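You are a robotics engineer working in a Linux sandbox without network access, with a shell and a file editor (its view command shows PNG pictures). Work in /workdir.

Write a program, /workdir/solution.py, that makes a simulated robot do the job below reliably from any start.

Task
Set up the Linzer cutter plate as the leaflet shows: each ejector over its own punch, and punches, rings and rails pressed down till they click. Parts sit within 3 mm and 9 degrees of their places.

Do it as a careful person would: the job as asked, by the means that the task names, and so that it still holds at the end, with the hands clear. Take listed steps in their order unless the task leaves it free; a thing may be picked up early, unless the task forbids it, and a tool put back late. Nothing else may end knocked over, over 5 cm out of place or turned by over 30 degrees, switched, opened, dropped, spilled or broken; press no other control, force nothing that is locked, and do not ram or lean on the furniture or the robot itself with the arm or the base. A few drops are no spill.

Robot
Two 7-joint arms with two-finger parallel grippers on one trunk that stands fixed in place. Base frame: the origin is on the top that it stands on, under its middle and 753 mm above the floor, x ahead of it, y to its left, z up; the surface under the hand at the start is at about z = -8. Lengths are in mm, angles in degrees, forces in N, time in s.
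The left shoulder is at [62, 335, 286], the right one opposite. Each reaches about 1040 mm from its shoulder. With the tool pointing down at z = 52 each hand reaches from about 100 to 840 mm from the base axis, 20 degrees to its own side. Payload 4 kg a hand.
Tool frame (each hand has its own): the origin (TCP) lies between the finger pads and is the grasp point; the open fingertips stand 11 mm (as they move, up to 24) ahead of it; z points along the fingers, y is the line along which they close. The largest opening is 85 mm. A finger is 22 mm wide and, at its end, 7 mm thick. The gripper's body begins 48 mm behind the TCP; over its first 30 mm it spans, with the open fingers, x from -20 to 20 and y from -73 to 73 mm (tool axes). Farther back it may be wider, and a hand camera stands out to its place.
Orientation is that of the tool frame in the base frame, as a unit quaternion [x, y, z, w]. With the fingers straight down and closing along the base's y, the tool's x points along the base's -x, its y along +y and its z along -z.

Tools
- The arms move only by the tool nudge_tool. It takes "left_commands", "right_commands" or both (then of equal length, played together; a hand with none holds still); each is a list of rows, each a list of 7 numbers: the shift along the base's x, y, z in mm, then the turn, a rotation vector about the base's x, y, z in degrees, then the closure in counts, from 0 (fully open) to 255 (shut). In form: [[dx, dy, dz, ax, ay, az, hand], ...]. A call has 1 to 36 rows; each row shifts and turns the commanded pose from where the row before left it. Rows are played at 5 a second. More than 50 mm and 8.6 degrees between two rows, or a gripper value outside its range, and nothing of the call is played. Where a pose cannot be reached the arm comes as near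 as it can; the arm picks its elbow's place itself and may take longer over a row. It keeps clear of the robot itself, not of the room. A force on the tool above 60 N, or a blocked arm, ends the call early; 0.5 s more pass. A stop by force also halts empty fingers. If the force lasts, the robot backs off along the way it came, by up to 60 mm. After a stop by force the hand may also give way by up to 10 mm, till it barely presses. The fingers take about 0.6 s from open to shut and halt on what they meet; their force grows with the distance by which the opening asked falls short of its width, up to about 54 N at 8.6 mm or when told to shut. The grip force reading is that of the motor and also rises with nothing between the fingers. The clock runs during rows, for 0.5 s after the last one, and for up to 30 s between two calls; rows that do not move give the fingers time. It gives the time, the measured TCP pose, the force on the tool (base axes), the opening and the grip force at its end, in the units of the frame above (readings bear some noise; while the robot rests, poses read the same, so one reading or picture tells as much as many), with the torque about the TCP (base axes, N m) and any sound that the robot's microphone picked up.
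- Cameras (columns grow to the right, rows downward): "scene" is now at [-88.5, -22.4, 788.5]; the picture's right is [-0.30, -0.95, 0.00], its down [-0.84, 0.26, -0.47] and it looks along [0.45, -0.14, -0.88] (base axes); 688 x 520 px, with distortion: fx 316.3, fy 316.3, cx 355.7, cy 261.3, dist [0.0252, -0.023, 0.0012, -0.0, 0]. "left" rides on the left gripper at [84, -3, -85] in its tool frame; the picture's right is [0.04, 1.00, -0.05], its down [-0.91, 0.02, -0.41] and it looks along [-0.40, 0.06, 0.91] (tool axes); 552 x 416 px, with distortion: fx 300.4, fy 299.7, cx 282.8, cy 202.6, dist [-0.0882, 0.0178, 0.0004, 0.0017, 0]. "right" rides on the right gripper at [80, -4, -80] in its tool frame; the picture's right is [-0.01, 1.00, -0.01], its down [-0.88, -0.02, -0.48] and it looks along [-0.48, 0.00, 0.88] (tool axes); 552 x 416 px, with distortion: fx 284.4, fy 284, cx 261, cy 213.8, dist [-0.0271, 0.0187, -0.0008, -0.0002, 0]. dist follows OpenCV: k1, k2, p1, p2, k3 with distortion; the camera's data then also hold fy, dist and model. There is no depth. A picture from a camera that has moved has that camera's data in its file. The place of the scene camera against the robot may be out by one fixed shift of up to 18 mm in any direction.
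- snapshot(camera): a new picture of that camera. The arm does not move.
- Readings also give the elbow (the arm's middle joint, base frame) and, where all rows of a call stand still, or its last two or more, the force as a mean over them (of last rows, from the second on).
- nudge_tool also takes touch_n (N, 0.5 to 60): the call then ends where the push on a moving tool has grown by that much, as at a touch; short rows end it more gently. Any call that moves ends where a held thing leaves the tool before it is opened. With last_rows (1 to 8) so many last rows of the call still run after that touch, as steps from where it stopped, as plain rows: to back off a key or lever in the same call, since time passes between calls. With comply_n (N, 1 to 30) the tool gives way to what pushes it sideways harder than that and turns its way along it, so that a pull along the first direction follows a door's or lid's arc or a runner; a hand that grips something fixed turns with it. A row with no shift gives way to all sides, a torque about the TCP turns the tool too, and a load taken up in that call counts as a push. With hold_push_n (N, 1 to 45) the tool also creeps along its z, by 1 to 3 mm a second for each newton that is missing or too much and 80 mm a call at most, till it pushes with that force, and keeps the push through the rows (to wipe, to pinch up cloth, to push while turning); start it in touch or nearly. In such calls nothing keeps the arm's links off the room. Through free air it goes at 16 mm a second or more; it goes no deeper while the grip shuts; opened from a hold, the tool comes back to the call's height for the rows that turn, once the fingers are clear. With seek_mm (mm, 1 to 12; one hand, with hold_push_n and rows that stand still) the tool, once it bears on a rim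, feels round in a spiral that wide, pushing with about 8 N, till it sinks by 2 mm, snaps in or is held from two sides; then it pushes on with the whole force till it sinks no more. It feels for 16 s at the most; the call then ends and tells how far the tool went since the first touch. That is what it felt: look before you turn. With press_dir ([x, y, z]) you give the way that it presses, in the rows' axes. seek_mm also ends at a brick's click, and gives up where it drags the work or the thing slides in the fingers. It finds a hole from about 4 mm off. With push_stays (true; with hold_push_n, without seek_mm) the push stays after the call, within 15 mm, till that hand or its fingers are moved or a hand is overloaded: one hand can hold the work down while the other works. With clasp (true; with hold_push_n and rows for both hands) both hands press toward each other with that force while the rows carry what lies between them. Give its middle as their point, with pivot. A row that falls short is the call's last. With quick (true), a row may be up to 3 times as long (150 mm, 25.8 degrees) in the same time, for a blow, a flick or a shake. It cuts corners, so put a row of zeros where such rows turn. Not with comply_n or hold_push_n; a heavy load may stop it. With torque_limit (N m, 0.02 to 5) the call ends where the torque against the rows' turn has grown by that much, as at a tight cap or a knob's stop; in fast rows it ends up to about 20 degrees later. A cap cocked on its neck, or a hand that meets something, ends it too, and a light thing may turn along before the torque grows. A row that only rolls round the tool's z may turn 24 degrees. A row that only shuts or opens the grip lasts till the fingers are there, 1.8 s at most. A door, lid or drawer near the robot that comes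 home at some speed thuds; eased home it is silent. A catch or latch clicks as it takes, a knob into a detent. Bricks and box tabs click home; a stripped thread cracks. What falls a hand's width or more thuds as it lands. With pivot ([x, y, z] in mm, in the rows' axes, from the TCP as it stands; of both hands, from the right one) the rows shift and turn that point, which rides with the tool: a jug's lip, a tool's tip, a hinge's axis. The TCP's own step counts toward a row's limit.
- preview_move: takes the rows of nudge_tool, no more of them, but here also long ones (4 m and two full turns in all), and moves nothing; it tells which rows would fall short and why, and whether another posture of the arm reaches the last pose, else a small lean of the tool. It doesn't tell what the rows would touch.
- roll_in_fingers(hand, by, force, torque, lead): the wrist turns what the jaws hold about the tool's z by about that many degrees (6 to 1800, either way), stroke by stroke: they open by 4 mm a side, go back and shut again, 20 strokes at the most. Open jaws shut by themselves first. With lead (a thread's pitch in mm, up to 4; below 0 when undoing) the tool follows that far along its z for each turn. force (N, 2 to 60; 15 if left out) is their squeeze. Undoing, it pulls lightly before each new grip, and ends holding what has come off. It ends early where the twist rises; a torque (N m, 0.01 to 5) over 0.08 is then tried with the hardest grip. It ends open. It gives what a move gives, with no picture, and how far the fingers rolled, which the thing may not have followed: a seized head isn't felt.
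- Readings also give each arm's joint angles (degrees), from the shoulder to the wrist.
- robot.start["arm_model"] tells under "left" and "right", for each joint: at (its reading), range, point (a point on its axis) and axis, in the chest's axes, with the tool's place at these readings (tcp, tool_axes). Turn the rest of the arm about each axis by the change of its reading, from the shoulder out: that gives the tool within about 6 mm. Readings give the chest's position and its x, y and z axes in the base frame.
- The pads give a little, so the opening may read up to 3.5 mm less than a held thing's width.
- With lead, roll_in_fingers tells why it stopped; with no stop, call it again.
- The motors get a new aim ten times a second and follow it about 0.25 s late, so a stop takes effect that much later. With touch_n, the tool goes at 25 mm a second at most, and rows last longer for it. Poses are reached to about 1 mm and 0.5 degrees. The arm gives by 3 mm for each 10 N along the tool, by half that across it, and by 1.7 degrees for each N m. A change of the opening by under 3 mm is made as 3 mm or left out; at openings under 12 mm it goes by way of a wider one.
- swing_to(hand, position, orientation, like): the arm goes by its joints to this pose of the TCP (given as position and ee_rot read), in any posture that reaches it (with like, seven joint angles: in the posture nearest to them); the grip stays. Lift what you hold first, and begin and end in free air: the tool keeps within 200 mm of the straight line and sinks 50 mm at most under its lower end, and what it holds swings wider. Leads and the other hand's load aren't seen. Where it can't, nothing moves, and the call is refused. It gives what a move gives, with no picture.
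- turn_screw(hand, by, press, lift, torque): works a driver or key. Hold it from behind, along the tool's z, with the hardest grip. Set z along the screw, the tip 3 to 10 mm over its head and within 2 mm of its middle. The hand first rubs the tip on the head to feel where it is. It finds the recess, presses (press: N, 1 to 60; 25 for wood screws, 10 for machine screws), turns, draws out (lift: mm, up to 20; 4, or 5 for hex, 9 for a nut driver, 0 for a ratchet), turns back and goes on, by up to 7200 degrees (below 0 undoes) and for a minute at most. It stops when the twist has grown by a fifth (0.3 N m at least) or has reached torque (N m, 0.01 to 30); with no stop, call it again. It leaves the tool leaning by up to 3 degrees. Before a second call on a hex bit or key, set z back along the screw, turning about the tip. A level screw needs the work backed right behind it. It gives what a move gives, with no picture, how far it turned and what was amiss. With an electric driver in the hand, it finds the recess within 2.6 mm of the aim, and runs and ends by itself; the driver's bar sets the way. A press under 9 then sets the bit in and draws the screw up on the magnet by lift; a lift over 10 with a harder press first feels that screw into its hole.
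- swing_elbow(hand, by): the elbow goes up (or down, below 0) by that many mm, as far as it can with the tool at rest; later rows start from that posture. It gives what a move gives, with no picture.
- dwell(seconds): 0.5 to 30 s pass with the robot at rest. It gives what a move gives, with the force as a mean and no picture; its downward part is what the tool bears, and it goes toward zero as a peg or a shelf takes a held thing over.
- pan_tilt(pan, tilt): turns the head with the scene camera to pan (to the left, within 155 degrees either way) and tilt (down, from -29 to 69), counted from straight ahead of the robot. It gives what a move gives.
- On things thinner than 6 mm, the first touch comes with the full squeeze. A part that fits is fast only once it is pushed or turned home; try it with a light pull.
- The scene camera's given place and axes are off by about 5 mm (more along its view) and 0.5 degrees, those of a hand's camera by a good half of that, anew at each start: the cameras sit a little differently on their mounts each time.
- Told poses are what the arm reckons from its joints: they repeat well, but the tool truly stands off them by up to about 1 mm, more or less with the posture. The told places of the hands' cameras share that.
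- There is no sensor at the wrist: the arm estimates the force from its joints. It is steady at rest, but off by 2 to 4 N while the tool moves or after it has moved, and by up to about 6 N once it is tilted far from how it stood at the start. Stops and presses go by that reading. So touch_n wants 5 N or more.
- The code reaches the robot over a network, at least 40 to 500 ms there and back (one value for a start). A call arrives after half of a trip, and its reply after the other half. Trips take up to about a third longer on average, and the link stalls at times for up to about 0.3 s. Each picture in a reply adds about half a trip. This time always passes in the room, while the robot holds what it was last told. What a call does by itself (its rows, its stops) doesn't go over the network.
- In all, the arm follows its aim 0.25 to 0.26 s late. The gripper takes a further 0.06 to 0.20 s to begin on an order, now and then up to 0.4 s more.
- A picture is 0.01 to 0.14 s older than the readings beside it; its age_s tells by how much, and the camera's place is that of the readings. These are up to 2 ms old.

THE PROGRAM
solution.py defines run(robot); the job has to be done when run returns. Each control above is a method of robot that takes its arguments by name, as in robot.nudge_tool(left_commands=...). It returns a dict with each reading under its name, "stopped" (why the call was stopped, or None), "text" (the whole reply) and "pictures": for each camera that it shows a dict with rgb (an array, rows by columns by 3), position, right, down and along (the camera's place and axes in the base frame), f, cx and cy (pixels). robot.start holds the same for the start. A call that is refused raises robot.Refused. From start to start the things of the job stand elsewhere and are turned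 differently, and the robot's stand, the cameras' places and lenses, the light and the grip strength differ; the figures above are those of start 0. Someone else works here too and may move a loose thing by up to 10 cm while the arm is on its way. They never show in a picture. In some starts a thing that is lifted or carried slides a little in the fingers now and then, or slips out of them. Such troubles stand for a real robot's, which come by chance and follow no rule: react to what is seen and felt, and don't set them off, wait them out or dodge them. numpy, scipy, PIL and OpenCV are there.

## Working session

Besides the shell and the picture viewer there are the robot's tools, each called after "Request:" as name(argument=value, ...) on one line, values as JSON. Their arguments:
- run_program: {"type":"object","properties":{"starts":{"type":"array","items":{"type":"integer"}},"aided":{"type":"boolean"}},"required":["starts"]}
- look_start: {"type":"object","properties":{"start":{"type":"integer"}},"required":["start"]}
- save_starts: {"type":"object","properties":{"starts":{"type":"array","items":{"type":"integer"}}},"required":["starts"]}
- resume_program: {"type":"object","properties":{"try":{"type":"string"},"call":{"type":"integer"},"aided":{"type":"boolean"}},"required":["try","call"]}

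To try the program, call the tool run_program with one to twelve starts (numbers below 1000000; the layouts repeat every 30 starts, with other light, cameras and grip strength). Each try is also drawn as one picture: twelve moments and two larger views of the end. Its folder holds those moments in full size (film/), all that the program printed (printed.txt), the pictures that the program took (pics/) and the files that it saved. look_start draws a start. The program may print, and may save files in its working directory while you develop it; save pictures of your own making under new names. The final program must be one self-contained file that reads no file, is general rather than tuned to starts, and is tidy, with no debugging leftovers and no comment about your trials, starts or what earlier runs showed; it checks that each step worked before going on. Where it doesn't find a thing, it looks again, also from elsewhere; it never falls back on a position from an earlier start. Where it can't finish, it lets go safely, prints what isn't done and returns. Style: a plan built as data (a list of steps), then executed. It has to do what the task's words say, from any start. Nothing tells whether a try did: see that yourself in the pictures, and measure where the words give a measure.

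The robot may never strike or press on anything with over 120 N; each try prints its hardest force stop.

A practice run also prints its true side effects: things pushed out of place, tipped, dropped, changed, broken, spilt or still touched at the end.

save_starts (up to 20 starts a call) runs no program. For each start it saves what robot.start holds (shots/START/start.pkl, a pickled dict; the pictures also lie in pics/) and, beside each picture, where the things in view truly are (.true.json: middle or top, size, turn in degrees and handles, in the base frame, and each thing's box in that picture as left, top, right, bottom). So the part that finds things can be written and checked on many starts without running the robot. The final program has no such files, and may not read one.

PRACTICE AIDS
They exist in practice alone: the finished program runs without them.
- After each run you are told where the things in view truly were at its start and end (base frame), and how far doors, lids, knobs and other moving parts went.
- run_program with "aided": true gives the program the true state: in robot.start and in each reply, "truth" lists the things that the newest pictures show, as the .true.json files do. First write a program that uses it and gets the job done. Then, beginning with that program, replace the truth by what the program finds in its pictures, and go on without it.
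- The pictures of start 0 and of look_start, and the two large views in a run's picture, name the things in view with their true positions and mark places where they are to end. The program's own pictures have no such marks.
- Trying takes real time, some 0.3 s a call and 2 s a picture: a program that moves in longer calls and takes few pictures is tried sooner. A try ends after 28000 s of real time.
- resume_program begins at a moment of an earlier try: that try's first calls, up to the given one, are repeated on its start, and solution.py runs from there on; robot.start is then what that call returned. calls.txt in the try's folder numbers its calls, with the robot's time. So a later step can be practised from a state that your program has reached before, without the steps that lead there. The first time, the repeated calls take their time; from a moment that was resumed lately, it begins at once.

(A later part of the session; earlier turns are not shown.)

```bash
cd /workdir && sed -n 1000,1500p solution.py
```

```text
        """The least distance from the points to any thing, the table, the walls behind and left of it, or the shelf."""
        least = min(enough, points[:, 2].min() - self.floor)
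        low, high = points.min(0), points.max(0)
        for thing in self.things(but) + self.clutter:
            if norm(np.clip(thing.middle, low, high) - thing.middle) < thing.shape.radius + enough:
                local = apply(inverse(thing.pose), points)
                least = min(least, thing.shape.distance(local).min())
        return min(least, self.wall_clearance(points)) if self.leaflet else least

    def wall_clearance(self, points):
        """The left shoulder may stand close to the wall, so the margin to that wall tapers toward it."""
        right, shoulder = self.leaflet.pose[:3, 0], self.arms[0].linkage.shoulder
        beside, behind = [right, np.cross(Z, right)] @ (points - self.leaflet.middle).T
        left_wall = np.minimum(LEFT_WALL, (shoulder - self.leaflet.middle) @ right - 66 + 0.15 * norm(points - shoulder))
        to_shelf = np.maximum(SHELF_SIDE - beside, SHELF_FRONT - behind)
        return min((beside - left_wall).min(), BACK_WALL - behind.max(), to_shelf.min())

    def hand_clearance(self, arm, tool, gap=None, but=()):
        return self.clearance(apply(tool, arm.skin if gap is None else gripper_skin(round(gap))), but)

    def crowding(self, arm, path):
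        """How much of the leeway the path lacks. Toward its ends it needs only as much as they have."""
        skins, places = [apply(tool, arm.skin) for tool in path], np.array(path)[:, :3, 3]
        room = np.array([min(self.leaflet.shape.distance(apply(inverse(self.leaflet.pose), skin)).min(),
                             self.wall_clearance(skin)) for skin in skins])
        from_ends = np.min([room[end] + 0.2 * norm(places - places[end]) for end in (0, -1)], axis=0)
        return max(0.0, (np.clip(from_ends, LEEWAY / 2, LEEWAY) - room).max())

    def limb_clearance(self, arm, postures, but):
        return self.clearance(arm.linkage.spine(np.atleast_2d(postures)).reshape(-1, 3), but, 70) - 48

    def limbs_clear(self, arm, postures):
        """Whether the arm keeps off the other arm, the mast and the room on its way through these postures."""
        other, postures = self.other(arm), np.vstack([arm.posture, postures])
        apart = arm.linkage.apart(postures, other.linkage.spine(other.posture[None], True)[0])
        off_mast = norm(arm.linkage.spine(postures)[..., :2]).min(1)
        first, last, least = (self.limb_clearance(arm, some, self.posts) for some in (postures[0], postures[-1], postures))
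        return (apart.min() > min(140, apart[0] - 8, apart[-1] - 8) and off_mast.min() > min(90, off_mast[0] - 4)
                and least > min(4.0, first - 4) and last > 4)

    def as_good(self, arm, posture, planned):
        """Whether the posture is much like the planned one: as comfortable, and as far from the walls."""
        pair = np.array([posture, planned])
        strains, rooms = arm.linkage.strain(pair), [self.wall_clearance(spine) for spine in arm.linkage.spine(pair)]
        return posture[5] * planned[5] > -300 and strains[0] < strains[1] + 3 and rooms[0] > min(100, rooms[1] - 4)

    def best_posture(self, arm, goal, near=None, margin=8):
        """The most comfortable posture for the goal and its cost, or (None, inf)."""
        postures = arm.linkage.postures(goal)
        if len(postures):
            costs = arm.linkage.strain(postures)
            if near is not None:
                costs += abs(postures - near).max(1) / 90 + 4 * (postures[:, 5] * near[5] < -300)
            if self.other(arm) in self.parked:
                costs += np.maximum(0, 215 - arm.linkage.apart(postures, self.parked[self.other(arm)])) ** 2 / 300
            for k in np.argsort(costs):
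                if self.limb_clearance(arm, postures[k], self.posts[:2]) > margin:
                    return postures[k], costs[k]
        return None, np.inf

    def reach(self, arm, path, near=None):
        """The best posture for the path's first pose, and the cost of going on straight from there through the others."""
        posture, cost = self.best_posture(arm, path[0], near, 15)
        bent = None if posture is None else arm.linkage.trace(posture, path[1:])
        if bent is None or self.limb_clearance(arm, bent, self.posts[:2]) < 10:
            return None, np.inf
        return posture, cost + max(0, 12 - arm.linkage.room(bent[1]).min()) ** 2 / 8

    def route(self, arm, goal, posture):
        """A low, roomy way: straight up, across, and straight down. Gives the poses and postures across."""
        start, least, best = arm.tool, np.inf, None
        margin = min(14.0, self.hand_clearance(arm, start) + 6, self.hand_clearance(arm, goal) + 6)
        for rise, bulge in sorted(grid((0, 25, 50, 85, 130, 190), (0, 60, -60, 130, -130)), key=lambda way: abs(way).sum()):
            if rise + abs(bulge) >= least:
                break
            level = min(start[2, 3], goal[2, 3]) + rise
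            (up, first), (over, last) = (arm.linkage.raised(q, end, max(level - end[2, 3], rise / 3))
                                         for q, end in ((arm.posture, start), (posture, goal)))
            sweep = arm.linkage.sweep(first, last, bulge)
            path = arm.linkage.tools(sweep)
            path[0], path[-1] = up, over
            needed = margin
            if rise + abs(bulge) > 100:
                needed = max(5.0, min(margin, self.hand_clearance(arm, up) - 3, self.hand_clearance(arm, over) - 3))
            if self.limbs_clear(arm, sweep) and all(self.hand_clearance(arm, tool) > needed for tool in path):
                cost = rise + abs(bulge) + self.crowding(arm, path) ** 2 / 3
                if cost < least:
                    least, best = cost, (path, sweep)
        if not best:
            raise Blocked(f"the {arm.side} hand has no clear way")
        return best

    def park(self, arm):
        """Takes the hand up and as far out to its own side as there is room, unless it is there."""
        if arm not in self.berths:
            for bearing in np.arange(70, -31, -10) * arm.outward:
                spot = arm.linkage.shoulder[:2] + polar(360, bearing)
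                self.berths[arm] = pose([*spot, self.floor + 220], turn(Z * (bearing + 180)) @ DOWN)
                if (self.hand_clearance(arm, self.berths[arm], 85) > 35
                        and self.best_posture(arm, self.berths[arm], margin=20)[1] < 3):
                    break
        if arm.miss(self.berths[arm])[0] > 60:
            self.travel(arm, self.berths[arm], alone=False)
        self.parked[arm] = arm.linkage.spine(arm.posture[None], True)[0]

    def travel(self, arm, goal, alone=True):
        """Takes the hand through free air to the goal; the other hand first makes way if it is to be alone.

        Where there is no direct way, the arm draws in, and if need be turns its wrist over there.
        """
        if alone:
            self.park(self.other(arm))
        posture, _ = self.best_posture(arm, goal, arm.posture)
        if posture is None:
            raise Trouble(f"the {arm.side} hand cannot reach there")
        for wrist in (arm.posture[4:], posture[4:]):
            with suppress(Blocked):
                return self.go(arm, goal, posture)
            self.draw_in(arm, *wrist)
        return self.go(arm, goal, posture)

    def draw_in(self, arm, roll, bend, twist):
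        """Takes the arm to a roomy posture near its shoulder, with the wrist turned about like this."""
        for lean, swing in grid((12, -5, -20, 25), (20, 0, 45, -30, -65)):
            posture = np.array([swing * arm.outward, lean, 0, 107 - lean / 3, roll, np.copysign(60, bend), twist])
            stop = arm.linkage.tools(posture[None])[0]
            if self.hand_clearance(arm, stop) > 38 and self.limb_clearance(arm, posture, self.posts[:2]) > 15:
                with suppress(Blocked):
                    return self.go(arm, stop, posture)
        raise Blocked(f"the {arm.side} hand has no clear way")

    def go(self, arm, goal, posture):
        """Leads the tool along its route if the arm then ends in about that posture; else drives the joints."""
        arm.aim = arm.tool
        path, sweep = self.route(arm, goal, posture)
        led = arm.linkage.trace(arm.posture, path + [goal])
        if (led is not None and self.as_good(arm, led[-1], posture) and self.limbs_clear(arm, led)
                and arm.can_follow(path + [goal])):
            stopped = arm.move(*path, goal)
        else:
            stopped = arm.move(path[0])
            for k in np.linspace(0, len(path) - 1, len(path) // 10 + 2).astype(int)[1:]:
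                stopped = stopped or arm.swing(path[k], sweep[k])
            stopped = stopped or arm.move(goal)
        if stopped or arm.miss(goal)[0] > 5 or arm.miss(goal)[1] > 2.5:
            arm.aim = arm.tool
            raise Trouble(f"the {arm.side} hand did not get there")


# --------------------------------------------------------------------------- finding things

BEVEL = 0.7  # rounded edges make a slab look this much lower than it is
LIKELY, SURE = 1.72, 2.05  # the merit of a match that is worth a close look, and of one that is worth a grip
HOLLOW = 0.065  # unevenness of shading between that of a flat end face and that of a hollow one


def strongest(matches):
    return max(matches, key=lambda match: match.evidence)


def stretched(at, percent):
    return at @ np.diag([*(1 + np.ones(3) * percent / 100), 1])


class Scout(Space):
    """Finds the things on the table in the cameras' pictures."""

    def watch(self, arm, target, distance, bearing, slant):
        """Takes a picture of the target from a comfortable viewpoint near the one asked for."""
        options = grid([0, 20, -20, 45, -45, 80, -80, 120, -120, 180], [0, 15, -15, 30], [0, 40, 90])
        least, viewpoint = 70.0, None
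        for cost, (swing, lean, back) in sorted(zip(abs(options) @ [0.2, 0.3, 0.16], options.tolist())):
            if cost + 5 > least:
                break
            goal = arm.looking_at(target, distance + back, bearing + swing, slant + lean)
            if self.hand_clearance(arm, goal) > 15:
                cost += self.best_posture(arm, goal)[1]
                if cost < least:
                    least, viewpoint = cost, goal
        if viewpoint is None:
            raise Trouble(f"the {arm.side} camera cannot get a view of the place")
        self.travel(arm, viewpoint)
        return arm.look().without([arm.load] if arm.held else [])

    def search_plate(self, views, centres, reach, step, scales, turns):
        """The best match of the plate, and its scale."""
        shapes, found, matches = [plate_shape(scale, spacing=12) for scale in scales], [], []
        for centre in centres:
            guesses = [(shape, pose([*centre, self.floor], turn(Z * a))) for shape in shapes for a in turns]
            found += scan(guesses, views, reach, step)[:3]
        for _, shape, at in sorted(found, key=lambda entry: -entry[0])[:6]:
            values = adjust(lambda v: with_views(shape, views, stretched(varied(shape, at, v), v[6])),
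                            [10, 10, 0.1, 0.01, 0.01, 5, 3], [4, 3, 2, 1.5])
            scale = shape.height / DECK * (1 + values[6] / 100)
            matches.append(Match(plate_shape(scale), views, varied(shape, at, values)))
        return strongest(matches)

    def find_plate_and_leaflet(self):
        for pan in (0, 25, -25, None):
            view = View(self.robot.snapshot(camera="scene")["pictures"]["scene"], np.eye(4))
            match = self.search_plate([view], grid([370], range(-450, 451, 300)), 160, 5,
                                      (0.93, 1.0, 1.07), range(-180, 0, 5))
            if match.share > 0.65:
                break
            if pan is None:
                raise Trouble("the plate is nowhere to be seen")
            self.robot.pan_tilt(pan=pan, tilt=62)
        self.plate, self.scale = Thing("plate", match.shape, match.pose), match.shape.height / DECK
        self.find_leaflet(view)

    def find_leaflet(self, view):
        """Finds the leaflet by its foot, where wood gives way to white paper behind the plate."""
        blue = np.log(cv2.GaussianBlur(view.rgb[..., 2].astype(np.float32), (0, 0), 0.7) + 10)
        band = grid(range(-200, 201, 10), [-8, -4, 4, 8], [0])
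        feet = [self.plate.pose @ pose([x, y, 0], turn(Z * a))
                for x, y, a in grid(range(-100, 101, 20), range(80, 260, 3), range(-24, 25, 2))]
        tones = lookup(blue, view.project(np.array([apply(foot, band) for foot in feet]))).reshape(len(feet), -1, 4)
        steps = np.clip(tones[..., 2:].min(2) - tones[..., :2].max(2), 0, 0.5).sum(1)
        foot, along = feet[steps.argmax()], np.arange(-270, 271, 3)
        margin = lookup(blue, view.project(apply(foot, grid(along, [4, 10, 16, 22], [0])))).reshape(-1, 4).max(1)
        middle = along[margin > np.median(margin) - 0.15].mean()
        leaning = foot @ pose(middle * X, turn(54 * X)) @ pose(170 * Y)
        self.leaflet = Thing("leaflet", slab(470, 360, 6), leaning)

    def calibrate(self, arm, views):
        """Fits the hand camera's mount, the plate's pose and the kit's scale to pictures of plate and fingers."""
        shape, turns = self.plate.shape, heading(self.plate.pose[:3, 0]) + np.arange(-4, 5, 2)
        start = self.search_plate(views, [self.plate.middle[:2]], 40, 4, [self.scale], turns).pose
        pads, tips = pad_model(views[0].gap)
        fingers = [(pads, view.unmasked(), view.tool @ tips) for view in views[::2]]

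        def sightings(values, more):
            undo = inverse(pose(values[7:10], turn(values[10:])))
            seen = with_views(shape, views, stretched(varied(shape, start, values), values[6])) + more
            return [(body, view, view.pose @ undo @ inverse(view.pose) @ at) for body, view, at in seen]

        for more, reaches in (([], (12, 9, 6, 4, 3, 2)), (fingers, (4, 3, 2, 1.5, 1.5))):
            values = adjust(lambda v: sightings(v, more), [9, 9, 9, 0.01, 0.01, 3, 3, 4, 4, 4, 1, 1, 1], reaches)
            arm.mount[:] = arm.mount @ pose(values[7:10], turn(values[10:]))
            start, self.scale = varied(shape, start, values), self.scale * (1 + values[6] / 100)
            shape = plate_shape(self.scale)
        if Match(shape, views, start).share < 0.5:
            raise Trouble(f"the {arm.side} camera does not show the plate where it should be")
        self.leaflet.pose = start @ inverse(self.plate.pose) @ self.leaflet.pose
        self.plate.shape, self.plate.pose, self.floor = shape, start, start[2, 3] + BEVEL

    def check_plate(self, views):
        """Refines the plate's pose from close pictures. Tells whether they show it there."""
        views = [view.without(self.things([self.plate, *self.boards])) for view in views]
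        at = fit(self.plate.shape, views, self.plate.pose, (2, 2, 0.7, 0.01, 0.01, 0.7), (9, 6, 4, 2, 1.5))
        match = Match(self.plate.shape, views, at)
        if match.share > 0.6:
            self.move_plate(at)
        return match.share > 0.6

    def move_plate(self, at):
        for part in self.parts:
            if part.seated:
                part.pose = at @ inverse(self.plate.pose) @ part.pose
        self.plate.pose = at

    def find_plate_again(self, arm):
        before, home = self.plate.pose, heading(arm.linkage.shoulder - self.plate.middle)
        views = [self.watch(arm, self.plate.middle, 280, home + swing, 15) for swing in (130, 230)]
        turns = heading(before[:3, 0]) + np.arange(-45, 46, 3)
        self.move_plate(self.search_plate(views, [before[:2, 3]], 130, 4, [self.scale], turns).pose)
        if not self.check_plate(views):
            self.move_plate(before)
            if not self.check_plate(views):
                raise Trouble("the plate is nowhere to be seen")

    def sweep_side(self, arm, x, slant):
        """Overlapping pictures of a strip of the table, from the plate out to the arm's own side."""
        views = []
        for target in grid([x], self.plate.middle[1] + np.arange(40, 521, 120) * arm.outward, [self.floor]):
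            with suppress(Blocked):
                views.append(self.watch(arm, target, 310, 90 * arm.outward, slant))
        return views

    def look_round(self):
        """Photographs the table on either side of the plate, and calibrates both hand cameras on the way."""
        views, scales = [], []
        for arm in self.arms[::-1]:
            home = heading(arm.linkage.shoulder - self.plate.middle)
            own = [self.watch(arm, self.plate.middle, distance, home + swing * arm.outward, slant)
                   for distance, swing, slant in ((200, 130, 25), (260, 50, 15))]
            own += self.sweep_side(arm, 335, 0)
            self.calibrate(arm, own)
            views, scales = views + own, scales + [self.scale]
        self.scale = np.mean(scales)
        return views

    def find_board(self, views, side):
        def board(width, spacing=8.0):
            return slab(width, width, 0.047 * width, spacing)

        centre, matches = self.plate.pose @ pose([300 * side, -30, 0]), []
        shapes = [board(width, 14) for width in range(225, 300, 8)]
        guesses = [(shape, centre @ pose(rotation=turn(Z * a))) for shape in shapes for a in np.arange(-45, 45, 2.5)]
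        for _, shape, at in scan(guesses, views, 130, 5)[:6]:
            values = adjust(lambda v: with_views(shape, views, stretched(varied(shape, at, v), v[6])),
                            [8, 8, 0.5, 0.01, 0.01, 3, 3], [6, 4, 3, 2, 1.5])
            width = np.ptp(shape.outline) * (1 + values[6] / 100)
            matches.append(Match(board(width), views, varied(shape, at, values)))
        best = strongest(matches)
        return [Thing("board", best.shape, shifted(best.pose, BEVEL * Z))] if best.share > 0.45 else []

    def check_boards(self, views):
        """Follows a board that has been moved, with the parts that lie on it."""
        views = [view.without(self.things(self.boards)) for view in views]
        for board in self.boards:
            was = Match(board.shape, views, shifted(board.pose, -BEVEL * Z))
            if was.length > 600 and was.share < 0.45:
                guesses = [(board.shape, was.pose @ pose(rotation=turn(Z * a))) for a in range(-44, 45, 2)]
                best = strongest(Match(board.shape, views, fit(board.shape, views, at, (8, 8, 0.5, 0.01, 0.01, 3)))
                                 for _, _, at in scan(guesses, views, 112, 4)[:5])
                if best.share > 0.55 and best.length > 600:
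                    self.move_board(board, shifted(best.pose, BEVEL * Z))

    def move_board(self, board, at):
        onto_board = inverse(board.pose)
        for part in self.parts:
            if part.pose is not None and board.shape.distance(apply(onto_board, [part.middle]) * [1, 1, 0]) <= 0:
                part.pose = at @ onto_board @ part.pose
        board.pose = at

    def resting_poses(self, part, spot, reach):
        """How the part might lie near the spot: on the table, on a board or leaning on a board's edge."""
        supports, on_table = [], True
        for board in (self.plate, *self.boards):
            local = apply(inverse(board.pose), [*spot, 0])[:2]
            beyond, side = max(zip(abs(local) - board.shape.outline[0], (0, 1)))
            on_table &= beyond > -reach
            if beyond < reach:
                rises = (0, BOSS) if board is self.plate else (0,)
                supports += [(board.pose[2, 3] + board.shape.height + rise, np.eye(3)) for rise in rises]
            if -reach < beyond < reach + 15 and part.kind != "rail":
                hinge = np.cross(Z, board.pose[:3, side]) * np.sign(local[side])
                supports += [(self.floor, turn(hinge * lean)) for lean in (15, 28)]
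        poses = []
        for level, lean in supports + [(self.floor, np.eye(3))] * int(on_table):
            for attitude in part.attitudes():
                at = pose(rotation=lean @ attitude) @ pose(-part.shape.middle)
                poses.append(shifted(at, [*spot, level - apply(at, part.shape.corners)[:, 2].min()]))
        return poses

    def best_match(self, part, views, spot, reach, step, *hints):
        """The part's best match within reach of the spot. The edges of the boards count for nothing."""
        views = [view for view in views if view.covers([*spot, self.floor + 20], part.shape.radius + reach)]
        plain = [view.without([], self.boards) for view in views]
        guesses = [(part.sketch, at) for at in self.resting_poses(part, spot, reach)]
        starts = [*hints, *(at for _, _, at in scan(guesses, plain, reach, step)[:10])]
        if part.kind == "rail":
            starts += [at @ turned(np.eye(4), turn(X * roll), part.shape.middle)
                       for at in starts[:3] for roll in (-60, -40, -20, 20, 40, 60)]
        return strongest(Match(part.shape, plain, fit(part.shape, views, at)) for at in starts)

    def busy_map(self, views, centre, reaches):
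        """A grid of spots on the table, and how busy the pictures are there, known things aside."""
        axes = [np.arange(c - r, c + r, 4.0) for c, r in zip(centre, reaches)]
        spots = grid(*axes, [self.floor + 20])
        total, count, flats = np.zeros(len(spots)), 0.3, [self.plate, *self.boards]
        for view in views:
            seen = view.shows(view.project(spots)) & (norm(spots - view.eye) < 420)
            total, count = total + seen * view.without(self.things(), flats).busyness(spots), count + seen
        shape = [len(axis) for axis in axes]
        return spots[:, :2].reshape(*shape, 2), (total / count).reshape(shape)

    def find_parts(self, parts, views, centre, reaches, *likely_spots):
        """Looks for the parts within the given reaches (along x and y) of the centre; sets the poses of those found."""
        for kind in ("rail", "ejector", "ring", "punch"):
            wanted = [part for part in parts if part.kind == kind]
            if not wanted:
                continue
            if kind == "rail":
                tiles = [np.linspace(c - r + 75, c + r - 75, int(np.ceil(r / 75))) for c, r in zip(centre, reaches)]
                places, reach, step = grid(*tiles), 80, 4
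            else:
                spots, busy = self.busy_map(views, centre, reaches)
                peaks = ndimage.gaussian_filter(busy, 2) - ndimage.percentile_filter(busy, 25, 25)
                tops = (peaks == ndimage.maximum_filter(peaks, 7)) & (peaks > 0.012)
                places, reach, step = spots[tops][np.argsort(-peaks[tops])][:12 if kind == "punch" else 20], 28, 2
            self.assign(wanted, views, [*likely_spots, *places], reach, step)

    def credit(self, match):
        """The match's merit, less where a part has been sought in vain or other things are known to lie."""
        doubts = sum(norm(match.middle - place) < 35 for place in self.doubted)
        doubts += any(thing.shape.distance(apply(inverse(thing.pose), [match.middle])) < 10 for thing in self.clutter)
        return match.merit - 0.3 * doubts

    def assign(self, wanted, views, places, reach, step):
        """Gives each part the best match among the places, the surest first."""
        matches, stale = {}, range(len(places))
        while wanted:
            clear = [view.without(self.things(self.boards), [self.plate]) for view in views]
            for part in {part.name: part for part in wanted}.values():
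                for k in stale:
                    matches[part.name, k] = self.best_match(part, clear, places[k], reach, step)
            options = [(self.credit(match), match, part)
                       for part in wanted for (name, _), match in matches.items() if name == part.name]
            credit, match, part = max(options, key=lambda option: option[0], default=(0.0, None, None))
            if credit < LIKELY:
                return
            part.pose, wanted = match.pose, [other for other in wanted if other is not part]
            stale = {k for (_, k), other in matches.items()
                     if part.shape.distance(apply(inverse(part.pose) @ other.pose, other.shape.points)).min() < 2}

    def survey(self):
        """Finds the plate, the boards and every part. One that lies close by another may show only in a second pass."""
        self.find_plate_and_leaflet()
        views = self.look_round()
        orders = {order: Match(plate_shape(self.scale, order), views, self.plate.pose) for order in permutations(FIGURES)}
        self.pockets = max(orders, key=lambda order: orders[order].evidence)
        self.plate.shape = orders[self.pockets].shape
        self.boards = self.find_board(views, -1) + self.find_board(views, 1)
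        beyond = pose([335, self.plate.middle[1] - 780, self.floor])
        self.clutter = [Thing("unsurveyed table", slab(400, *size, 100), beyond) for size in ((500, 40), (445, 90))]
        self.parts = [Part(kind, name, self.scale) for kind, name in KIT]
        for _ in range(2):
            missing = [part for part in self.parts if part.pose is None]
            self.find_parts(missing, views, [335, self.plate.middle[1]], [240, 540])

    def hollowness(self, part, views, at):
        """How unevenly shaded the upper end face of a punch in this pose is; middling if no picture shows it."""
        face = widened(figure(part.figure), -1.5) * self.scale
        points = np.array([[*p, part.shape.height] for p in grid(*[np.arange(-15, 15, 0.5)] * 2)
                           if cv2.pointPolygonTest(face.astype(np.float32), p, False) > 0])
        spreads = []
        for view in views:
            sight = unit(view.eye - at[:3, 3])
            in_front = np.vstack([apply(at, points[::25]) + sight * step for step in range(5, 90, 4)])
            if 12 < angle_between(sight, at[:3, 2]) < 66 and self.clearance(in_front, [part]) > 0:
                tones = np.log(lookup(view.rgb.mean(2).astype(np.float32), view.project(apply(at, points))) + 10)
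                trend = points @ np.linalg.lstsq(points, tones, rcond=None)[0]
                spreads.append(np.std(tones - trend))
        return np.mean(spreads) if spreads else HOLLOW

    def tell_ends(self, part, views):
        """Turns the part's pose so that its z points to its top: a punch's hollow end, a ring's bevelled one."""
        def likelihood(at):
            if part.kind == "punch":
                return self.hollowness(part, views, at)
            if part.kind == "ring":
                return Match(part.shape, views, fit(part.shape, views, at)).share + 0.025 * at[2, 2]
            return at[2, 2]

        part.pose = max(part.pose, part.pose @ part.flip, key=likelihood)

    def inspect(self, arm, part, bearing):
        """Takes close pictures of the part and refines its pose. Gives the pictures, or None if it is gone."""
        target, distance, sides = part.middle, 160, [(bearing + 110, 30), (bearing - 70, 30)]
        if part.kind == "rail" or 50 < part.tilt < 130:
            across = np.cross(part.pose[:3, 0], Z) if part.kind == "rail" else part.pose[:3, 2]
            distance, slant = (200, 22) if part.kind == "rail" else (160, 42)
            sides = [(heading(way), slant) for way in sorted((across, -across), key=lambda w: w[:2] @ polar(1, bearing))]
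        views = [self.watch(arm, target, distance, *side) for side in sides]
        others = self.things([part, *self.boards])
        views = [view.without(others, [self.plate]) for view in views]
        rivals = [other for other in self.parts if other.kind == part.kind and other.name != part.name and not other.seated]
        views = reconciled(views, self.best_match(part, views, target[:2], 14, 1.5, part.pose))
        matches = {one: self.best_match(one, views, target[:2], 14, 1.5, part.pose) for one in (part, *rivals)}
        best = max(matches, key=lambda one: matches[one].merit + 0.1 * (one is part))
        if matches[best].merit < max(LIKELY, SURE - 0.05 * part.mishaps):
            self.doubted.append(target)
            return None
        part.pose, best.pose = best.pose, matches[best].pose
        self.tell_ends(best, views)
        if best is not part:
            raise Trouble(f"what seemed the {part.name} is the {best.name}")
        return views

    def search_again(self, part, last_seen):
        """Looks for a part that is not where it was: first round that place, then all over the table."""
        part.pose = None
        if last_seen is not None:
            arm = self.nearest_arm(last_seen)
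            centre = np.r_[last_seen[:2], self.floor]
            home = heading(arm.linkage.shoulder - centre)
            views = [self.watch(arm, centre, 270, home + swing, 18) for swing in (60, 180, 300)]
            self.check_boards(views)
            self.find_parts([part], views, centre[:2], [150, 150], centre[:2])
        for x in (335, 460, 220):
            if part.pose is None:
                views = [view for arm in self.arms for view in self.sweep_side(arm, x, 15)]
                self.find_parts([part], views, [x, self.plate.middle[1]], [260, 600])
        if part.pose is None:
            self.doubted.clear()
            raise Trouble(f"the {part.name} is nowhere to be seen")

    def nearest_arm(self, point):
        return min(self.arms, key=lambda arm: abs(norm((point - arm.linkage.shoulder)[:2]) - 400))


# --------------------------------------------------------------------------- choosing grips

Grip = namedtuple("Grip", "cost arm tool width opening purpose goal")
PAD_DEPTH = 9.0  # from the fingertip to the middle of the grip
GRIP_INSET = {"punch": 8.0, "ejector": 2.5, "ring": 5.5, "rail": 8.0}  # from the part's top to the middle of the grip
RAIL_STATIONS = {"seat": (0, -25, 25), "hand over": (-68, 68, -88, 88, -35, 35)}  # grips along a rail, the best first
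STANDOFF = 45.0
```

```bash
cd /workdir && sed -n 1500,1800p solution.py
```

```text
class Planner(Scout):
    """Chooses how to take a part and where to bring it next."""

    def ways_to_hold(self, part, purpose, leans, sideways):
        """Yields (cost, tool pose, width); `leans` count from the part's axis, or from its side if sideways."""
        acrosses = [Z] if sideways else part.flats()
        level = unit(np.cross(part.pose[2, :3], Z))
        if 50 < part.tilt < 130 and not sideways:
            acrosses.append(level)
        for across in acrosses:
            width, middle = part.squeeze(across)
            base, stations = (np.cross(level, Z) if sideways else -Z), (0,)
            if part.kind == "rail":
                base = -Y * np.sign(part.pose[2, 1]) if sideways else -Z
                stations = RAIL_STATIONS.get(purpose, (0, -25, 25, -60, 60, -95, 95))
            for lean, station, rise, sign in grid(leans, stations, (0, 7) if purpose == "free" else (0,), (1, -1)):
                ahead = turn(across * lean) @ base
                point = middle + station * X - Z * ahead[2] * (middle[2] - GRIP_INSET[part.kind])
                axes = np.transpose([np.cross(sign * across, ahead), sign * across, ahead])
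                tool = part.pose @ pose(point - ahead * (fingertip(width) - PAD_DEPTH + rise), axes)
                slope = abs(90 - angle_between(tool[:3, 1], Z))
                if angle_between(tool[:3, 2], -Z) < 72 and slope < 46:
                    habit = abs(abs(lean) - leans[0]) / 6 + abs(abs(station) - abs(stations[0])) / 8
                    yield habit + slope / 3 + rise, tool, width

    def can_stand_off(self, arm, part, tool):
        """Whether the hand can draw back from this pose, and then has room to open wide and rise."""
        back = tool @ pose(-STANDOFF * Z)
        return arm.linkage.spans(back) and all(self.hand_clearance(arm, shifted(back, rise * Z), 85, [part]) > 2 + rise / 4
                                               for rise in (0, 20))

    def clear_grip(self, arm, part, tool, width):
        """Raises the grip and narrows its opening till it is clear. Gives (cost, tool, opening) or None."""
        def room(lift, gap, back=0.0):
            return self.hand_clearance(arm, shifted(tool, lift * up) @ pose(-back * Z), gap, [part])

        up = (Z - tool[:3, 1] * tool[2, 1]) / (1 - tool[2, 1] ** 2)
        underside = apply(part.pose, part.shape.corners)[:, 2].min()
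        above = apply(tool, gripper_skin(round(width)))[:, 2].min() - underside
        best, most = None, 7 + 5 * abs(tool[2, 0])
        for spare in (14, 9, 5.5):
            lift = np.clip(1.8 - min(room(4, width) - 4, room(4, width + spare) - 4, above + 0.4), 0, most)
            least = min(room(lift, width), room(lift, width + spare), room(lift, width + spare, 20))
            cost = lift / 3 + (14 - spare) / 2 + max(0, 6 - room(lift + 6, width + spare))
            if least > 1.0 and (best is None or cost < best[0]) and self.can_stand_off(arm, part, shifted(tool, lift * up)):
                best = cost, shifted(tool, lift * up), width + spare
            if best and best[0] < 2.5:
                break
        return best

    def best_goal(self, arm, part, hold, opening, goals, near):
        """The best of the goals, given as (cost, the part's pose), for a part that is held like this."""
        best = np.inf, None
        for cost, goal in sorted(goals, key=lambda entry: entry[0])[:90]:
            if cost + 1.5 > best[0]:
                break
            tool = goal @ inverse(hold)
            room = self.hand_clearance(arm, shifted(tool, 2 * Z), opening, [part])
            if room > 2.5 and self.can_stand_off(arm, part, tool):
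                path = [shifted(tool, part.hover * Z), tool, tool @ pose(-STANDOFF * Z)]
                cost += self.reach(arm, path, near)[1] + max(0, 8 - room) / 2
                if cost < best[0]:
                    best = cost, goal
        return best

    def seats(self, part, seat):
        return [(0.0, self.plate.pose @ seat @ symmetry) for symmetry in part.symmetries]

    def set_on_top(self, part, rotation, spot):
        """The part's pose on a free, level place at the spot and the room round it, or (None, 0)."""
        at = pose([*spot, 0], rotation) @ pose(-part.shape.middle)
        points, level, but = apply(at, part.sketch.points), self.floor, [part]
        for board in self.boards:
            if abs(apply(inverse(board.pose), points)[:, :2]).max() < board.shape.outline.max() + (
                    20 if part.kind == "rail" else -22):
                level, but = board.pose[2, 3] + board.shape.height, [part, board]
        rise = Z * (level - points[:, 2].min())
        room = min(thing.shape.distance(apply(inverse(thing.pose), points + rise)).min()
                   for thing in self.things(but) + self.clutter)
        return (shifted(at, rise), room) if room > 28 else (None, 0.0)

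    def free_places(self, arm, part, rotation, seat):
        """Places (cost, pose) at which to put the part down, in easy reach of a hand that can also reach its seat."""
        def handy(hand, points, most):
            distance = norm(points - hand.linkage.shoulder[:2])
            return (distance > 290) & (distance < most)

        target = (self.plate.pose @ seat)[:2, 3]
        spots = grid(range(170, 461, 30), self.plate.middle[1] + np.arange(-420, 421, 30))
        fitters = [hand for hand in self.arms if norm(target - hand.linkage.shoulder[:2]) < 620]
        spots = spots[handy(arm, spots, 640) & np.any([handy(hand, spots, 580) for hand in fitters], axis=0)]
        rooms = [max(self.set_on_top(part, turn(Z * a) @ rotation, spot)[1] for a in (0, 45, 90, 135)) for spot in spots]
        costs = norm(spots - part.middle[:2]) / 120 + np.maximum(0, 75 - np.array(rooms)) / 8
        chosen, places = [], []
        for cost, spot in sorted(zip(costs, map(tuple, spots))):
            if len(chosen) < 7 and all(norm(np.subtract(spot, other)) > 70 for other in chosen):
                chosen.append(spot)
                places += [(cost, self.set_on_top(part, turn(Z * a) @ rotation, spot)[0]) for a in range(0, 360, 30)]
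        return [place for place in places if place[1] is not None]

    def resting_place(self, arm):
        """Where the hand can put down the part that it holds, on a side that faces away from the palm."""
        part = arm.held
        part.pose = arm.load.pose
        sides = np.array([Z, *part.flats()]) @ part.pose[:3, :3].T
        for side in sorted([*sides, *-sides], key=lambda way: way @ arm.tool[:3, 2])[:3]:
            places = self.free_places(arm, part, turn_onto(side, Z) @ part.pose[:3, :3], np.eye(4))
            goal = self.best_goal(arm, part, arm.hold, arm.gap + 12, places, arm.posture)[1]
            if goal is not None:
                return goal
        raise Trouble(f"there is no room to put the {part.name} down")

    def pressing_pose(self, arm, part, point, gap):
        """A tool pose, as upright as may be, in which the fingertips rest on the point."""
        pads, tips = pad_model(gap)
        best = np.inf, None
        for swing, lean in sorted(grid(range(-180, 180, 30), (0, -12, 12, -24, 24)), key=lambda way: abs(way) @ [1, 9]):
            cost = abs(swing) / 30 + abs(lean) * 0.3
            if cost + 3 > best[0]:
                break
            tool = pose(rotation=turn(Z * (heading(-arm.tool[:3, 0]) + swing)) @ turn(Y * lean) @ DOWN)
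            points = apply(tool @ tips, pads.points)
            tool = shifted(tool, point - points[points[:, 2] < points[:, 2].min() + 0.1].mean(0))
            if self.hand_clearance(arm, shifted(tool, 5 * Z), gap, [part]) > 4:
                cost += self.reach(arm, [shifted(tool, 16 * Z), shifted(tool, -25 * Z)])[1]
                if cost < best[0]:
                    best = cost, tool
        if best[1] is None:
            raise Trouble(f"the {arm.side} hand cannot press on the {part.name}")
        return best[1]

    def stages(self, part):
        """What may be done with the part next: (purpose, the leans to try, sideways). Only the first is progress.

        To free a rail is to take it out of a tight place, if need be by what stands above a board beside it.
        """
        def both(*leans):
            return [sign * lean for lean in leans for sign in (1, -1) if sign > 0 or lean % 180]

        if part.tilt < (40 if part.kind == "rail" else 50):
            return [("seat", both(0, 10, 20, 30), False), ("stand", both(0, 15, 30, 45), False)]
        if part.kind == "rail":
            return [("hand over", both(0, 12, 24), True), ("free", both(0), True)]
        if part.tilt < 130:
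            return [("stand", both(60, 65, 55, 45, 35, 30, 25), False),
                    ("lay", both(90, 75, 105, 60, 120, 45, 135), False), ("lay", both(0, 15, 30), True)]
        return [("lay", both(150, 120, 155, 115, 135), False), ("carry", both(180, 165, 150, 135), False)]

    def goals(self, arm, part, purpose, tool, seat):
        if purpose == "seat":
            return self.seats(part, seat)
        axis = part.pose[:3, 2]
        if purpose == "lay" and part.tilt >= 130:
            end = unit(np.cross(tool[:3, 1], Z))
            end = min(end, -end, key=lambda way: (turn_onto(axis, way) @ tool[:3, 2])[2])
        else:
            end = {"stand": Z, "carry": -Z}.get(purpose, unit(axis * [1, 1, 0]))
        key = arm.side, *end.round(2)
        if key not in self.known_places:
            places = self.free_places(arm, part, turn_onto(axis, end) @ part.pose[:3, :3], seat)
            places = [(cost, at) for cost, at in places if norm((at - part.pose)[:3, 2:].T) @ [60, 1] > 40]
            if purpose in ("lay", "carry"):
                places = [(cost + self.tipping_cost(part, at), at) for cost, at in places]
            self.known_places[key] = places
        return self.known_places[key]

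    def tipping_cost(self, part, at):
        """How awkward it would be to take the part from this pose with the lean that tipping it by 90 degrees needs."""
        rotation = turn(Z * (heading(at[:3, 2] + 0.01 * at[:3, 0]) + 180)) @ turn(-30 * Y) @ DOWN
        tool = pose(apply(at, part.shape.middle) + 4 * Z, rotation) @ pose(-22 * Z)
        if self.hand_clearance(self.arms[0], tool, np.ptp(part.shape.outline) + 20, [part]) < 5:
            return np.inf
        return min(self.best_posture(arm, tool)[1] for arm in self.arms)

    def choose_grip(self, part, seat, favourite=None, shunned=()):
        """The best grip for the next stage on the part's way to its seat; grips like the shunned ones count less."""
        self.known_places, options, best = {}, [], Grip(60.0 + 8 * (part.moves + len(shunned)), *[None] * 6)
        handicaps = {arm: 2.5 * (favourite not in (None, arm)) + 4 * sum(old.arm is arm for old in shunned[1:])
                     for arm in self.arms}
        for rank, (purpose, leans, sideways) in enumerate(self.stages(part)):
            for cost, tool, width in self.ways_to_hold(part, purpose, leans, sideways):
                cost += 3 * sum(norm(turn_vector(tool[:3, :3] @ old.tool[:3, :3].T)) < 20 for old in shunned)
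                cost += rank and 10 + 2 * rank + 8 * part.moves
                options += [(cost + handicaps[arm], arm, tool, width, purpose) for arm in self.arms]
        for cost, arm, tool, width, purpose in sorted(options, key=lambda option: option[0]):
            if cost + 1.5 > best.cost:
                break
            path = [shifted(tool, 3 * Z) @ pose(-STANDOFF * Z), tool, shifted(tool, 32 * Z)]
            posture, strain = self.reach(arm, path, favourite and arm.posture)
            clear = cost + strain < best.cost and self.clear_grip(arm, part, tool, width)
            if not clear:
                continue
            cost, tool, opening, goal = cost + strain + clear[0], *clear[1:], None
            if purpose != "hand over" and cost < best.cost:
                goals = self.goals(arm, part, purpose, tool, seat)
                more, goal = self.best_goal(arm, part, inverse(tool) @ part.pose, width + 10, goals, posture)
                cost += more
            if cost < best.cost:
                best = Grip(cost, arm, tool, width, opening, purpose, goal)
        if not best.arm:
            raise Trouble(f"neither hand can get at the {part.name}")
        return best


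# --------------------------------------------------------------------------- handling

class Fitter(Planner):
    """Takes the parts and fits them to the plate."""

    mended = 0  # pops heard that have been made good

    def approach(self, part, seat, tried):
        """Looks closely at the part and brings an open hand to stand off it. Gives the grip, and notes it as tried."""
        shunned = list(tried)
        try:
            grip = self.choose_grip(part, seat, shunned=shunned)
            arm, bearing = grip.arm, heading(grip.tool[:3, 0])
            tried.append(grip)
        except Trouble:
            arm, bearing = self.nearest_arm(part.middle), 0.0
        views = self.inspect(arm, part, bearing + 50 * part.mishaps)
        if not views:
            raise Lost(f"the {part.name} is not where it was")
        grip = self.choose_grip(part, seat, arm, shunned)
        tried[:] = [*shunned, grip]
        hold = inverse(grip.tool) @ part.pose
        self.travel(grip.arm, grip.tool @ pose(-STANDOFF * Z))
        view = grip.arm.look().without(self.things([part, *self.boards]), [self.plate])
        if grip.arm is arm:
            part.pose = refit(part, [*views, view], (2, 2, 2, 3, 3, 4), (3, 2, 1.5))
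        at = refit(part, [view], (2, 2, 0.2, 0.3, 0.3, 0.5), (6, 4, 2, 1.5))
        match = Match(part.shape, [view], at)
        if match.share < 0.33 or norm(match.middle - part.middle) > 5:
            raise Lost(f"the {part.name} has moved")
        part.pose = at
        return grip._replace(tool=at @ inverse(hold))

    def take(self, part, grip):
        arm = grip.arm
        arm.set_gap(grip.opening)
        arm.settle(grip.tool @ pose(-30 * Z), 0.6)
        arm.move(arm.aim @ pose(30 * Z), stride=5, touch_n=12)
        if arm.miss(grip.tool)[0] > 3.5:
            raise Trouble(f"the fingers met something on their way to the {part.name}")
        self.close_on(arm, part, grip.width)
        arm.shift(32 * Z, stride=8)

    def close_on(self, arm, part, width):
        arm.set_gap(0)
        if not 0.5 * min(width, 24) < arm.gap < width + 4:
            raise Trouble(f"the fingers did not close on the {part.name}")
        hold = inverse(arm.tool) @ part.pose
        sides = apply(hold, part.shape.corners)[:, 1]
        arm.held, arm.hold = part, shifted(hold, -Y * (sides.min() + sides.max()) / 2)
        arm.first_hold = arm.hold

    def check_hold(self, arm):
        """Measures how the part sits between the fingers. Gives the picture, with the part ruled out."""
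        part, view = arm.held, arm.look()
        pad = Z * (fingertip(arm.gap) - PAD_DEPTH)

        def match(start, spreads, reaches):
            def place(values):
                return view.tool @ varied(part.shape, start, values)
            return Match(part.detail, [view], place(adjust(lambda v: [(part.detail, view, place(v))], spreads, reaches)))

        def likelihood(candidate):
            """The farther the part would have turned in the fingers, the better it has to fit."""
            twists = [turn_vector((inverse(view.tool) @ candidate.pose @ inverse(hold))[:3, :3])
                      for hold in (arm.hold, arm.first_hold)]
            return candidate.share - min(min(0.01 * abs(y), 0.2) + min(0.004 * np.hypot(x, z), 0.1) for x, y, z in twists)

        best = match(arm.hold, (0.6, 0.4, 0.4, 1, 2, 2), (5, 3, 2, 1.5))
        slid = [shifted(turned(arm.hold, turn(Y * tip), pad), [x, 0, z])
                for x, z, tip in grid((-4, 0, 4), (0, 4, 8), (-16, -8, 0, 8, 16))] + [arm.first_hold]
        if part.kind == "punch":
            slid += [arm.hold @ pose(rotation=turn(Z * roll)) for roll in range(-60, 61, 12)]
        others = [match(start, (2, 0.6, 2, 2, 6, 5), (6, 4, 2, 1.5)) for start in slid]
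        other = max([best] + [one for one in others if one.length > 0.7 * best.length], key=likelihood)
        if likelihood(other) > likelihood(best) + 0.06:
            best = other
        arm.hold = inverse(view.tool) @ best.pose
        if part.kind == "punch":
            # One picture hardly tells how far off so small a part is. It may sink in the fingers, but not rise.
            moved, sight = apply(arm.hold @ inverse(arm.first_hold), pad) - pad, pad - apply(inverse(view.tool), view.eye)
            arm.hold = shifted(arm.hold, -sight * min(moved[2] / sight[2], (moved[0] - 1.0) / sight[0]))
        return view.without([best])

    def let_go(self, arm, spare, back):
        if arm.held:
            arm.unload()
        arm.set_gap(min(85.0, arm.gap + spare + 1))
        arm.move(arm.aim @ pose(-back * Z), stride=10)

    def put_down(self, arm, goal):
        part = arm.held
        self.travel(arm, shifted(goal, 36 * Z) @ inverse(arm.hold))
        self.check_hold(arm)
        at = turned(arm.load.pose, turn_onto(arm.load.pose[:3, 2], goal[:3, 2]), arm.load.middle)
```

```bash
cd /workdir && sed -n 1800,2060p solution.py
```

```text
        at = turned(arm.load.pose, turn_onto(arm.load.pose[:3, 2], goal[:3, 2]), arm.load.middle)
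        level, lowest = (apply(p, part.shape.corners)[:, 2].min() for p in (goal, at))
        tool = shifted(at, Z * (level - lowest)) @ inverse(arm.hold)
        arm.move(shifted(tool, 33 * Z), stride=10)
        if not arm.shift(-27 * Z, stride=5, touch_n=9):
            arm.shift(-6.7 * Z, stride=2, touch_n=7)
        if arm.tool[2, 3] > tool[2, 3] + 7:
            self.clutter.append(Thing("something", part.shape, goal))
            raise Trouble(f"something lies where the {part.name} was to go")
        self.let_go(arm, 12, STANDOFF)
        arm.set_gap(85)

    def hand_over(self, giver):
        """Passes a rail that is held by its top and underside to the other hand, which takes it by its sides."""
        taker, rail = self.other(giver), giver.held
        station = inverse(giver.hold)[0, 3]
        station = 0.0 if abs(station) > 62 else station - 68 * np.sign(station)
        best = np.inf, None, None
        for x, y, swing, end, top, sign in grid((330, 400), (0, -120, 120), (0, -30, 30), *[(1, -1)] * 3):
            frame = turn(Z * swing)
            ahead = frame @ unit([0, -giver.outward, -1])
            along = frame @ X * end
            giving = pose(rotation=np.transpose([along, np.cross(ahead, along), ahead]))
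            giving = shifted(giving, [x, y, self.floor + 110] - apply(giving @ giver.hold, rail.shape.middle))
            grip = pose(rail.shape.middle + station * X, np.transpose([-sign * top * X, sign * Y, -top * Z]))
            grip = grip @ pose(Z * (GRIP_INSET["rail"] - rail.shape.middle[2] - fingertip(18) + PAD_DEPTH))
            taking = giving @ giver.hold @ grip
            if taking[2, 2] < 0 and min(self.hand_clearance(giver, giving),
                                        self.hand_clearance(taker, taking @ pose(-STANDOFF * Z))) > 25:
                cost = sum(self.best_posture(arm, tool, arm.posture)[1] for arm, tool in ((giver, giving), (taker, taking)))
                best = min(best, (cost + abs(y - rail.middle[1]) / 300, giving, grip), key=lambda entry: entry[0])
        cost, giving, grip = best
        if giving is None:
            raise Trouble("the hands have no place to meet")
        self.travel(giver, giving)
        self.check_hold(giver)
        rail.pose = giver.load.pose
        taker.set_gap(50)
        self.travel(taker, rail.pose @ grip @ pose(-130 * Z), alone=False)
        taker.move(rail.pose @ grip @ pose(-30 * Z), stride=20)
        taker.move(rail.pose @ grip, stride=5, touch_n=12)
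        if taker.miss(rail.pose @ grip)[0] > 3.5:
            raise Trouble("the second hand did not get to the rail")
        if grip[2, 2] > 0:
            rail.pose = rail.pose @ rail.flip
        self.close_on(taker, rail, 18 * self.scale)
        self.let_go(giver, 22, 110)

    def line_up(self, arm, seat):
        """Brings the held part right over its seat. Gives the tool's pose with the part home."""
        part = arm.held
        lookout = shifted(seat, [0, -seat[1, 3], part.hover])
        for _ in range(2):
            self.travel(arm, self.plate.pose @ lookout @ inverse(arm.hold))
            if self.check_plate([self.check_hold(arm)]):
                break
            self.find_plate_again(arm)
        home = self.plate.pose @ seat @ inverse(arm.hold)
        above = shifted(home, Z * (lookout - seat)[2, 3])
        if max(arm.miss(above)) > 5:
            self.travel(arm, above)
        arm.settle(shifted(home, Z * (part.entry + 3)))
        return home

    def insert(self, arm, seat):
        """Lowers the held part into its seat, a pose on the plate. Tells whether it went in."""
        part, home = arm.held, self.line_up(arm, seat)
        clicks = arm.clicks
        arm.shift(-Z * (part.entry + 3), stride=2, touch_n=7)
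        if arm.tool[2, 3] > home[2, 3] + part.proud:
            arm.seek()
        if part.kind == "punch":
            self.check_hold(arm)
        tipped = angle_between(arm.load.pose[:3, 2], Z) > 10
        if (tipped or arm.tool[2, 3] > home[2, 3] + part.proud) and arm.clicks == clicks:
            arm.shift(Z * (part.entry + 6), stride=4)
            return False
        return True

    def check_placed(self, arm, part, seat):
        """Looks whether the part that was just let go stands in its seat."""
        arm.set_gap(85)
        views, top = [arm.look()], crown(part.detail)
        beside = [thing for thing in self.things([self.plate, *self.boards]) if norm((thing.middle - part.middle)[:2]) > 10]
        for needed, swing in ((0.6, 100), (0.53, -100), (0.45, None)):
            self.check_plate(views)
            clear = [view.without(beside) for view in views]
            at = fit(top, clear, shifted(self.plate.pose @ seat, Z), (1, 1, 1, 1, 1, 3), (4, 3, 2, 1.5))
            error, share = inverse(self.plate.pose @ seat) @ at, Match(top, clear, at).share
            askew = norm(turn_vector(error[:3, :3]))
            if share > needed and norm(error[:2, 3]) < 2.5 and error[2, 3] < part.proud and askew < 8:
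                part.pose = self.plate.pose @ seat
                return
            if swing:
                views.append(self.watch(arm, part.middle, 210, heading(views[0].tool[:3, 0]) + swing, 30))
        raise Lost(f"the {part.name} does not stand in its seat")

    def press_on(self, arm, part, station=0.0):
        """Presses on the part's top with the fingertips. Tells whether that took the whole force and no click came."""
        gap = 46.6 * self.scale - 8.5 if part.kind == "ring" else 0.0
        tool = self.pressing_pose(arm, part, apply(part.pose, [station * self.scale, 0, part.shape.height]), gap)
        arm.set_gap(gap)
        self.travel(arm, shifted(tool, 16 * Z))
        arm.settle(shifted(tool, 9 * Z), 0.5)
        arm.shift(-10 * Z, stride=2.5, touch_n=7)
        in_vain = arm.tool[2, 3] < tool[2, 3] + part.proud + 1.5 and arm.press(min(53, 46 + part.mishaps))
        arm.shift(Z * (tool[2, 3] + 22 - arm.aim[2, 3]), stride=6)
        return in_vain

    def press_home(self, arm, part):
        """Presses the part till it clicks, and presses back in whatever has been heard to pop out."""
        fast = sorted((other for other in self.parts if other.seated and other.kind != "ejector"),
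                      key=lambda other: norm(other.middle - part.middle))
        stations = {"ejector": [], "rail": [0, -PIN_X, PIN_X]}.get(part.kind, [0])

        def all_fast():
            return sum(hand.clicks - hand.pops for hand in self.arms) >= len(fast) + bool(stations)

        for other in [part, *fast]:
            for station in stations if other is part else [0] * (sum(hand.pops for hand in self.arms) > self.mended):
                for _ in range(3):
                    if all_fast() or self.press_on(arm, other, station):
                        break
        if not all_fast():
            raise Slack(f"the {part.name} does not click there")
        self.mended = sum(hand.pops for hand in self.arms)

    def advance(self, part, seat, tried):
        """Takes the part once, and brings it a stage nearer to its seat."""
        grip = self.approach(part, seat, tried)
        arm, goal = grip.arm, grip.goal
        self.take(part, grip)
        if grip.purpose == "hand over":
            self.hand_over(arm)
            arm = self.other(arm)
            goal = self.best_goal(arm, part, arm.hold, arm.gap + 10, self.seats(part, seat), arm.posture)[1]
        if grip.purpose not in ("seat", "hand over"):
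            self.put_down(arm, goal)
            part.moves += 1
        elif goal is not None:
            seat = min((seat @ symmetry for symmetry in part.symmetries),
                       key=lambda option: norm((self.plate.pose @ option - goal)[:3, 0]))
            if not any(self.insert(arm, seat) for _ in range(3)):
                raise Trouble(f"the {part.name} does not go in")
            self.let_go(arm, 8, STANDOFF)
            self.check_placed(arm, part, seat)
            self.press_home(arm, part)
            part.seated = True
        tried.clear()

    def lay_aside(self, arm):
        """Puts the held part on a free place; if that keeps failing, lowers it where it is."""
        part = arm.held
        for _ in range(3):
            arm.shift(Z * max(5.0, self.floor + 90 - arm.aim[2, 3]), stride=8)
            try:
                return self.put_down(arm, self.resting_place(arm))
            except Trouble:
                if not arm.held:
                    raise
        arm.shift(Z * (self.floor - arm.aim[2, 3]), stride=5, touch_n=8)
        self.let_go(arm, 10, 60)
        raise Lost(f"the {part.name} had to be put down where it was")

    def free_hands(self):
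        """Puts down what is still held, and takes the hands back and opens them."""
        for arm in sorted(self.arms, key=lambda hand: hand.held is not None):
            if arm.held and not self.other(arm).held:
                self.lay_aside(arm)
            elif arm.closure:
                self.let_go(arm, 10, 60)
                arm.set_gap(85)

    def easiest(self, name, seat):
        """Of the loose parts of this name, the one that is easiest to take."""
        def cost(part):
            try:
                return np.inf if part.pose is None else self.choose_grip(part, seat).cost + 10 * part.mishaps
            except Trouble:
                return 1000.0

        loose = [part for part in self.parts if part.name == name and not part.seated]
        return min(loose, key=cost) if len(loose) > 1 else loose[0]

    def fit_part(self, name, seats):
        """Fits a part of this name into the first of the seats that is free and takes it. Tells whether it did."""
        fitted = [inverse(self.plate.pose) @ part.pose for part in self.parts if part.name == name and part.seated]
        seats = [seat for seat in seats if all(norm((seat - taken)[:3, 3]) > 10 for taken in fitted)]
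        part, tried, lost = self.easiest(name, seats[0]), [], False
        for _ in range(16):
            try:
                self.free_hands()
                if lost or part.pose is None:
                    self.search_again(part, None if part.pose is None else part.middle)
                    lost = False
                self.advance(part, seats[0], tried)
            except (Trouble, self.robot.Refused) as trouble:
                print(f"Trying again: {trouble}.")
                part.mishaps += 1
                if isinstance(trouble, Slack):
                    seats.append(seats.pop(0))
                elif isinstance(trouble, Lost):
                    lost = True
                elif part.mishaps % 3 == 0 and part.pose is not None:
                    self.doubted.append(part.middle)
                    lost = True
            if part.seated:
                return True
        return False

    def withdraw(self):
        """Leaves both hands empty and clear of the work."""
        for arm in self.arms * 2:
            try:
                self.free_hands()
                self.park(arm)
            except (Trouble, self.robot.Refused) as trouble:
                print(f"While taking the hands away: {trouble}.")

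# --------------------------------------------------------------------------- the job

Step = namedtuple("Step", "part place seats")


def make_plan(pockets, scale):
    """The leaflet's steps in their order: each part, and the seats (poses on the plate) that may take it."""
    bosses = dict(zip(pockets, (-PITCH, 0, PITCH)))
    steps = ([(f"{name} punch", "in its pocket", [(x, 0, DECK)]) for name, x in bosses.items()]
             + [(f"{name} ejector", "over its punch", [(x, 0, DECK + BOSS)]) for name, x in bosses.items()]
             + [("ring", "round an ejector", [(x, 0, DECK) for x in bosses.values()])] * 3
             + [("rail", "on a pair of pins", [(0, PIN_Y, DECK), (0, -PIN_Y, DECK)])] * 2)
    return [Step(part, place, [pose(seat) for seat in scale * np.array(seats)]) for part, place, seats in steps]


def run(robot):
    fitter = Fitter(robot)
    for _ in range(3):
        try:
            fitter.survey()
            break
        except (Trouble, robot.Refused) as trouble:
            print(f"Looking again: {trouble}.")
    else:
        print("Nothing is done: the plate and its parts were not found.")
        return
    plan = make_plan(fitter.pockets, fitter.scale)
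    while plan and fitter.fit_part(plan[0].part, plan[0].seats):
        plan.pop(0)
    fitter.withdraw()
    for step in plan:
        print(f"Not done: {step.part} {step.place}.")
    if not plan:
        print("The cutter plate is set up.")
```

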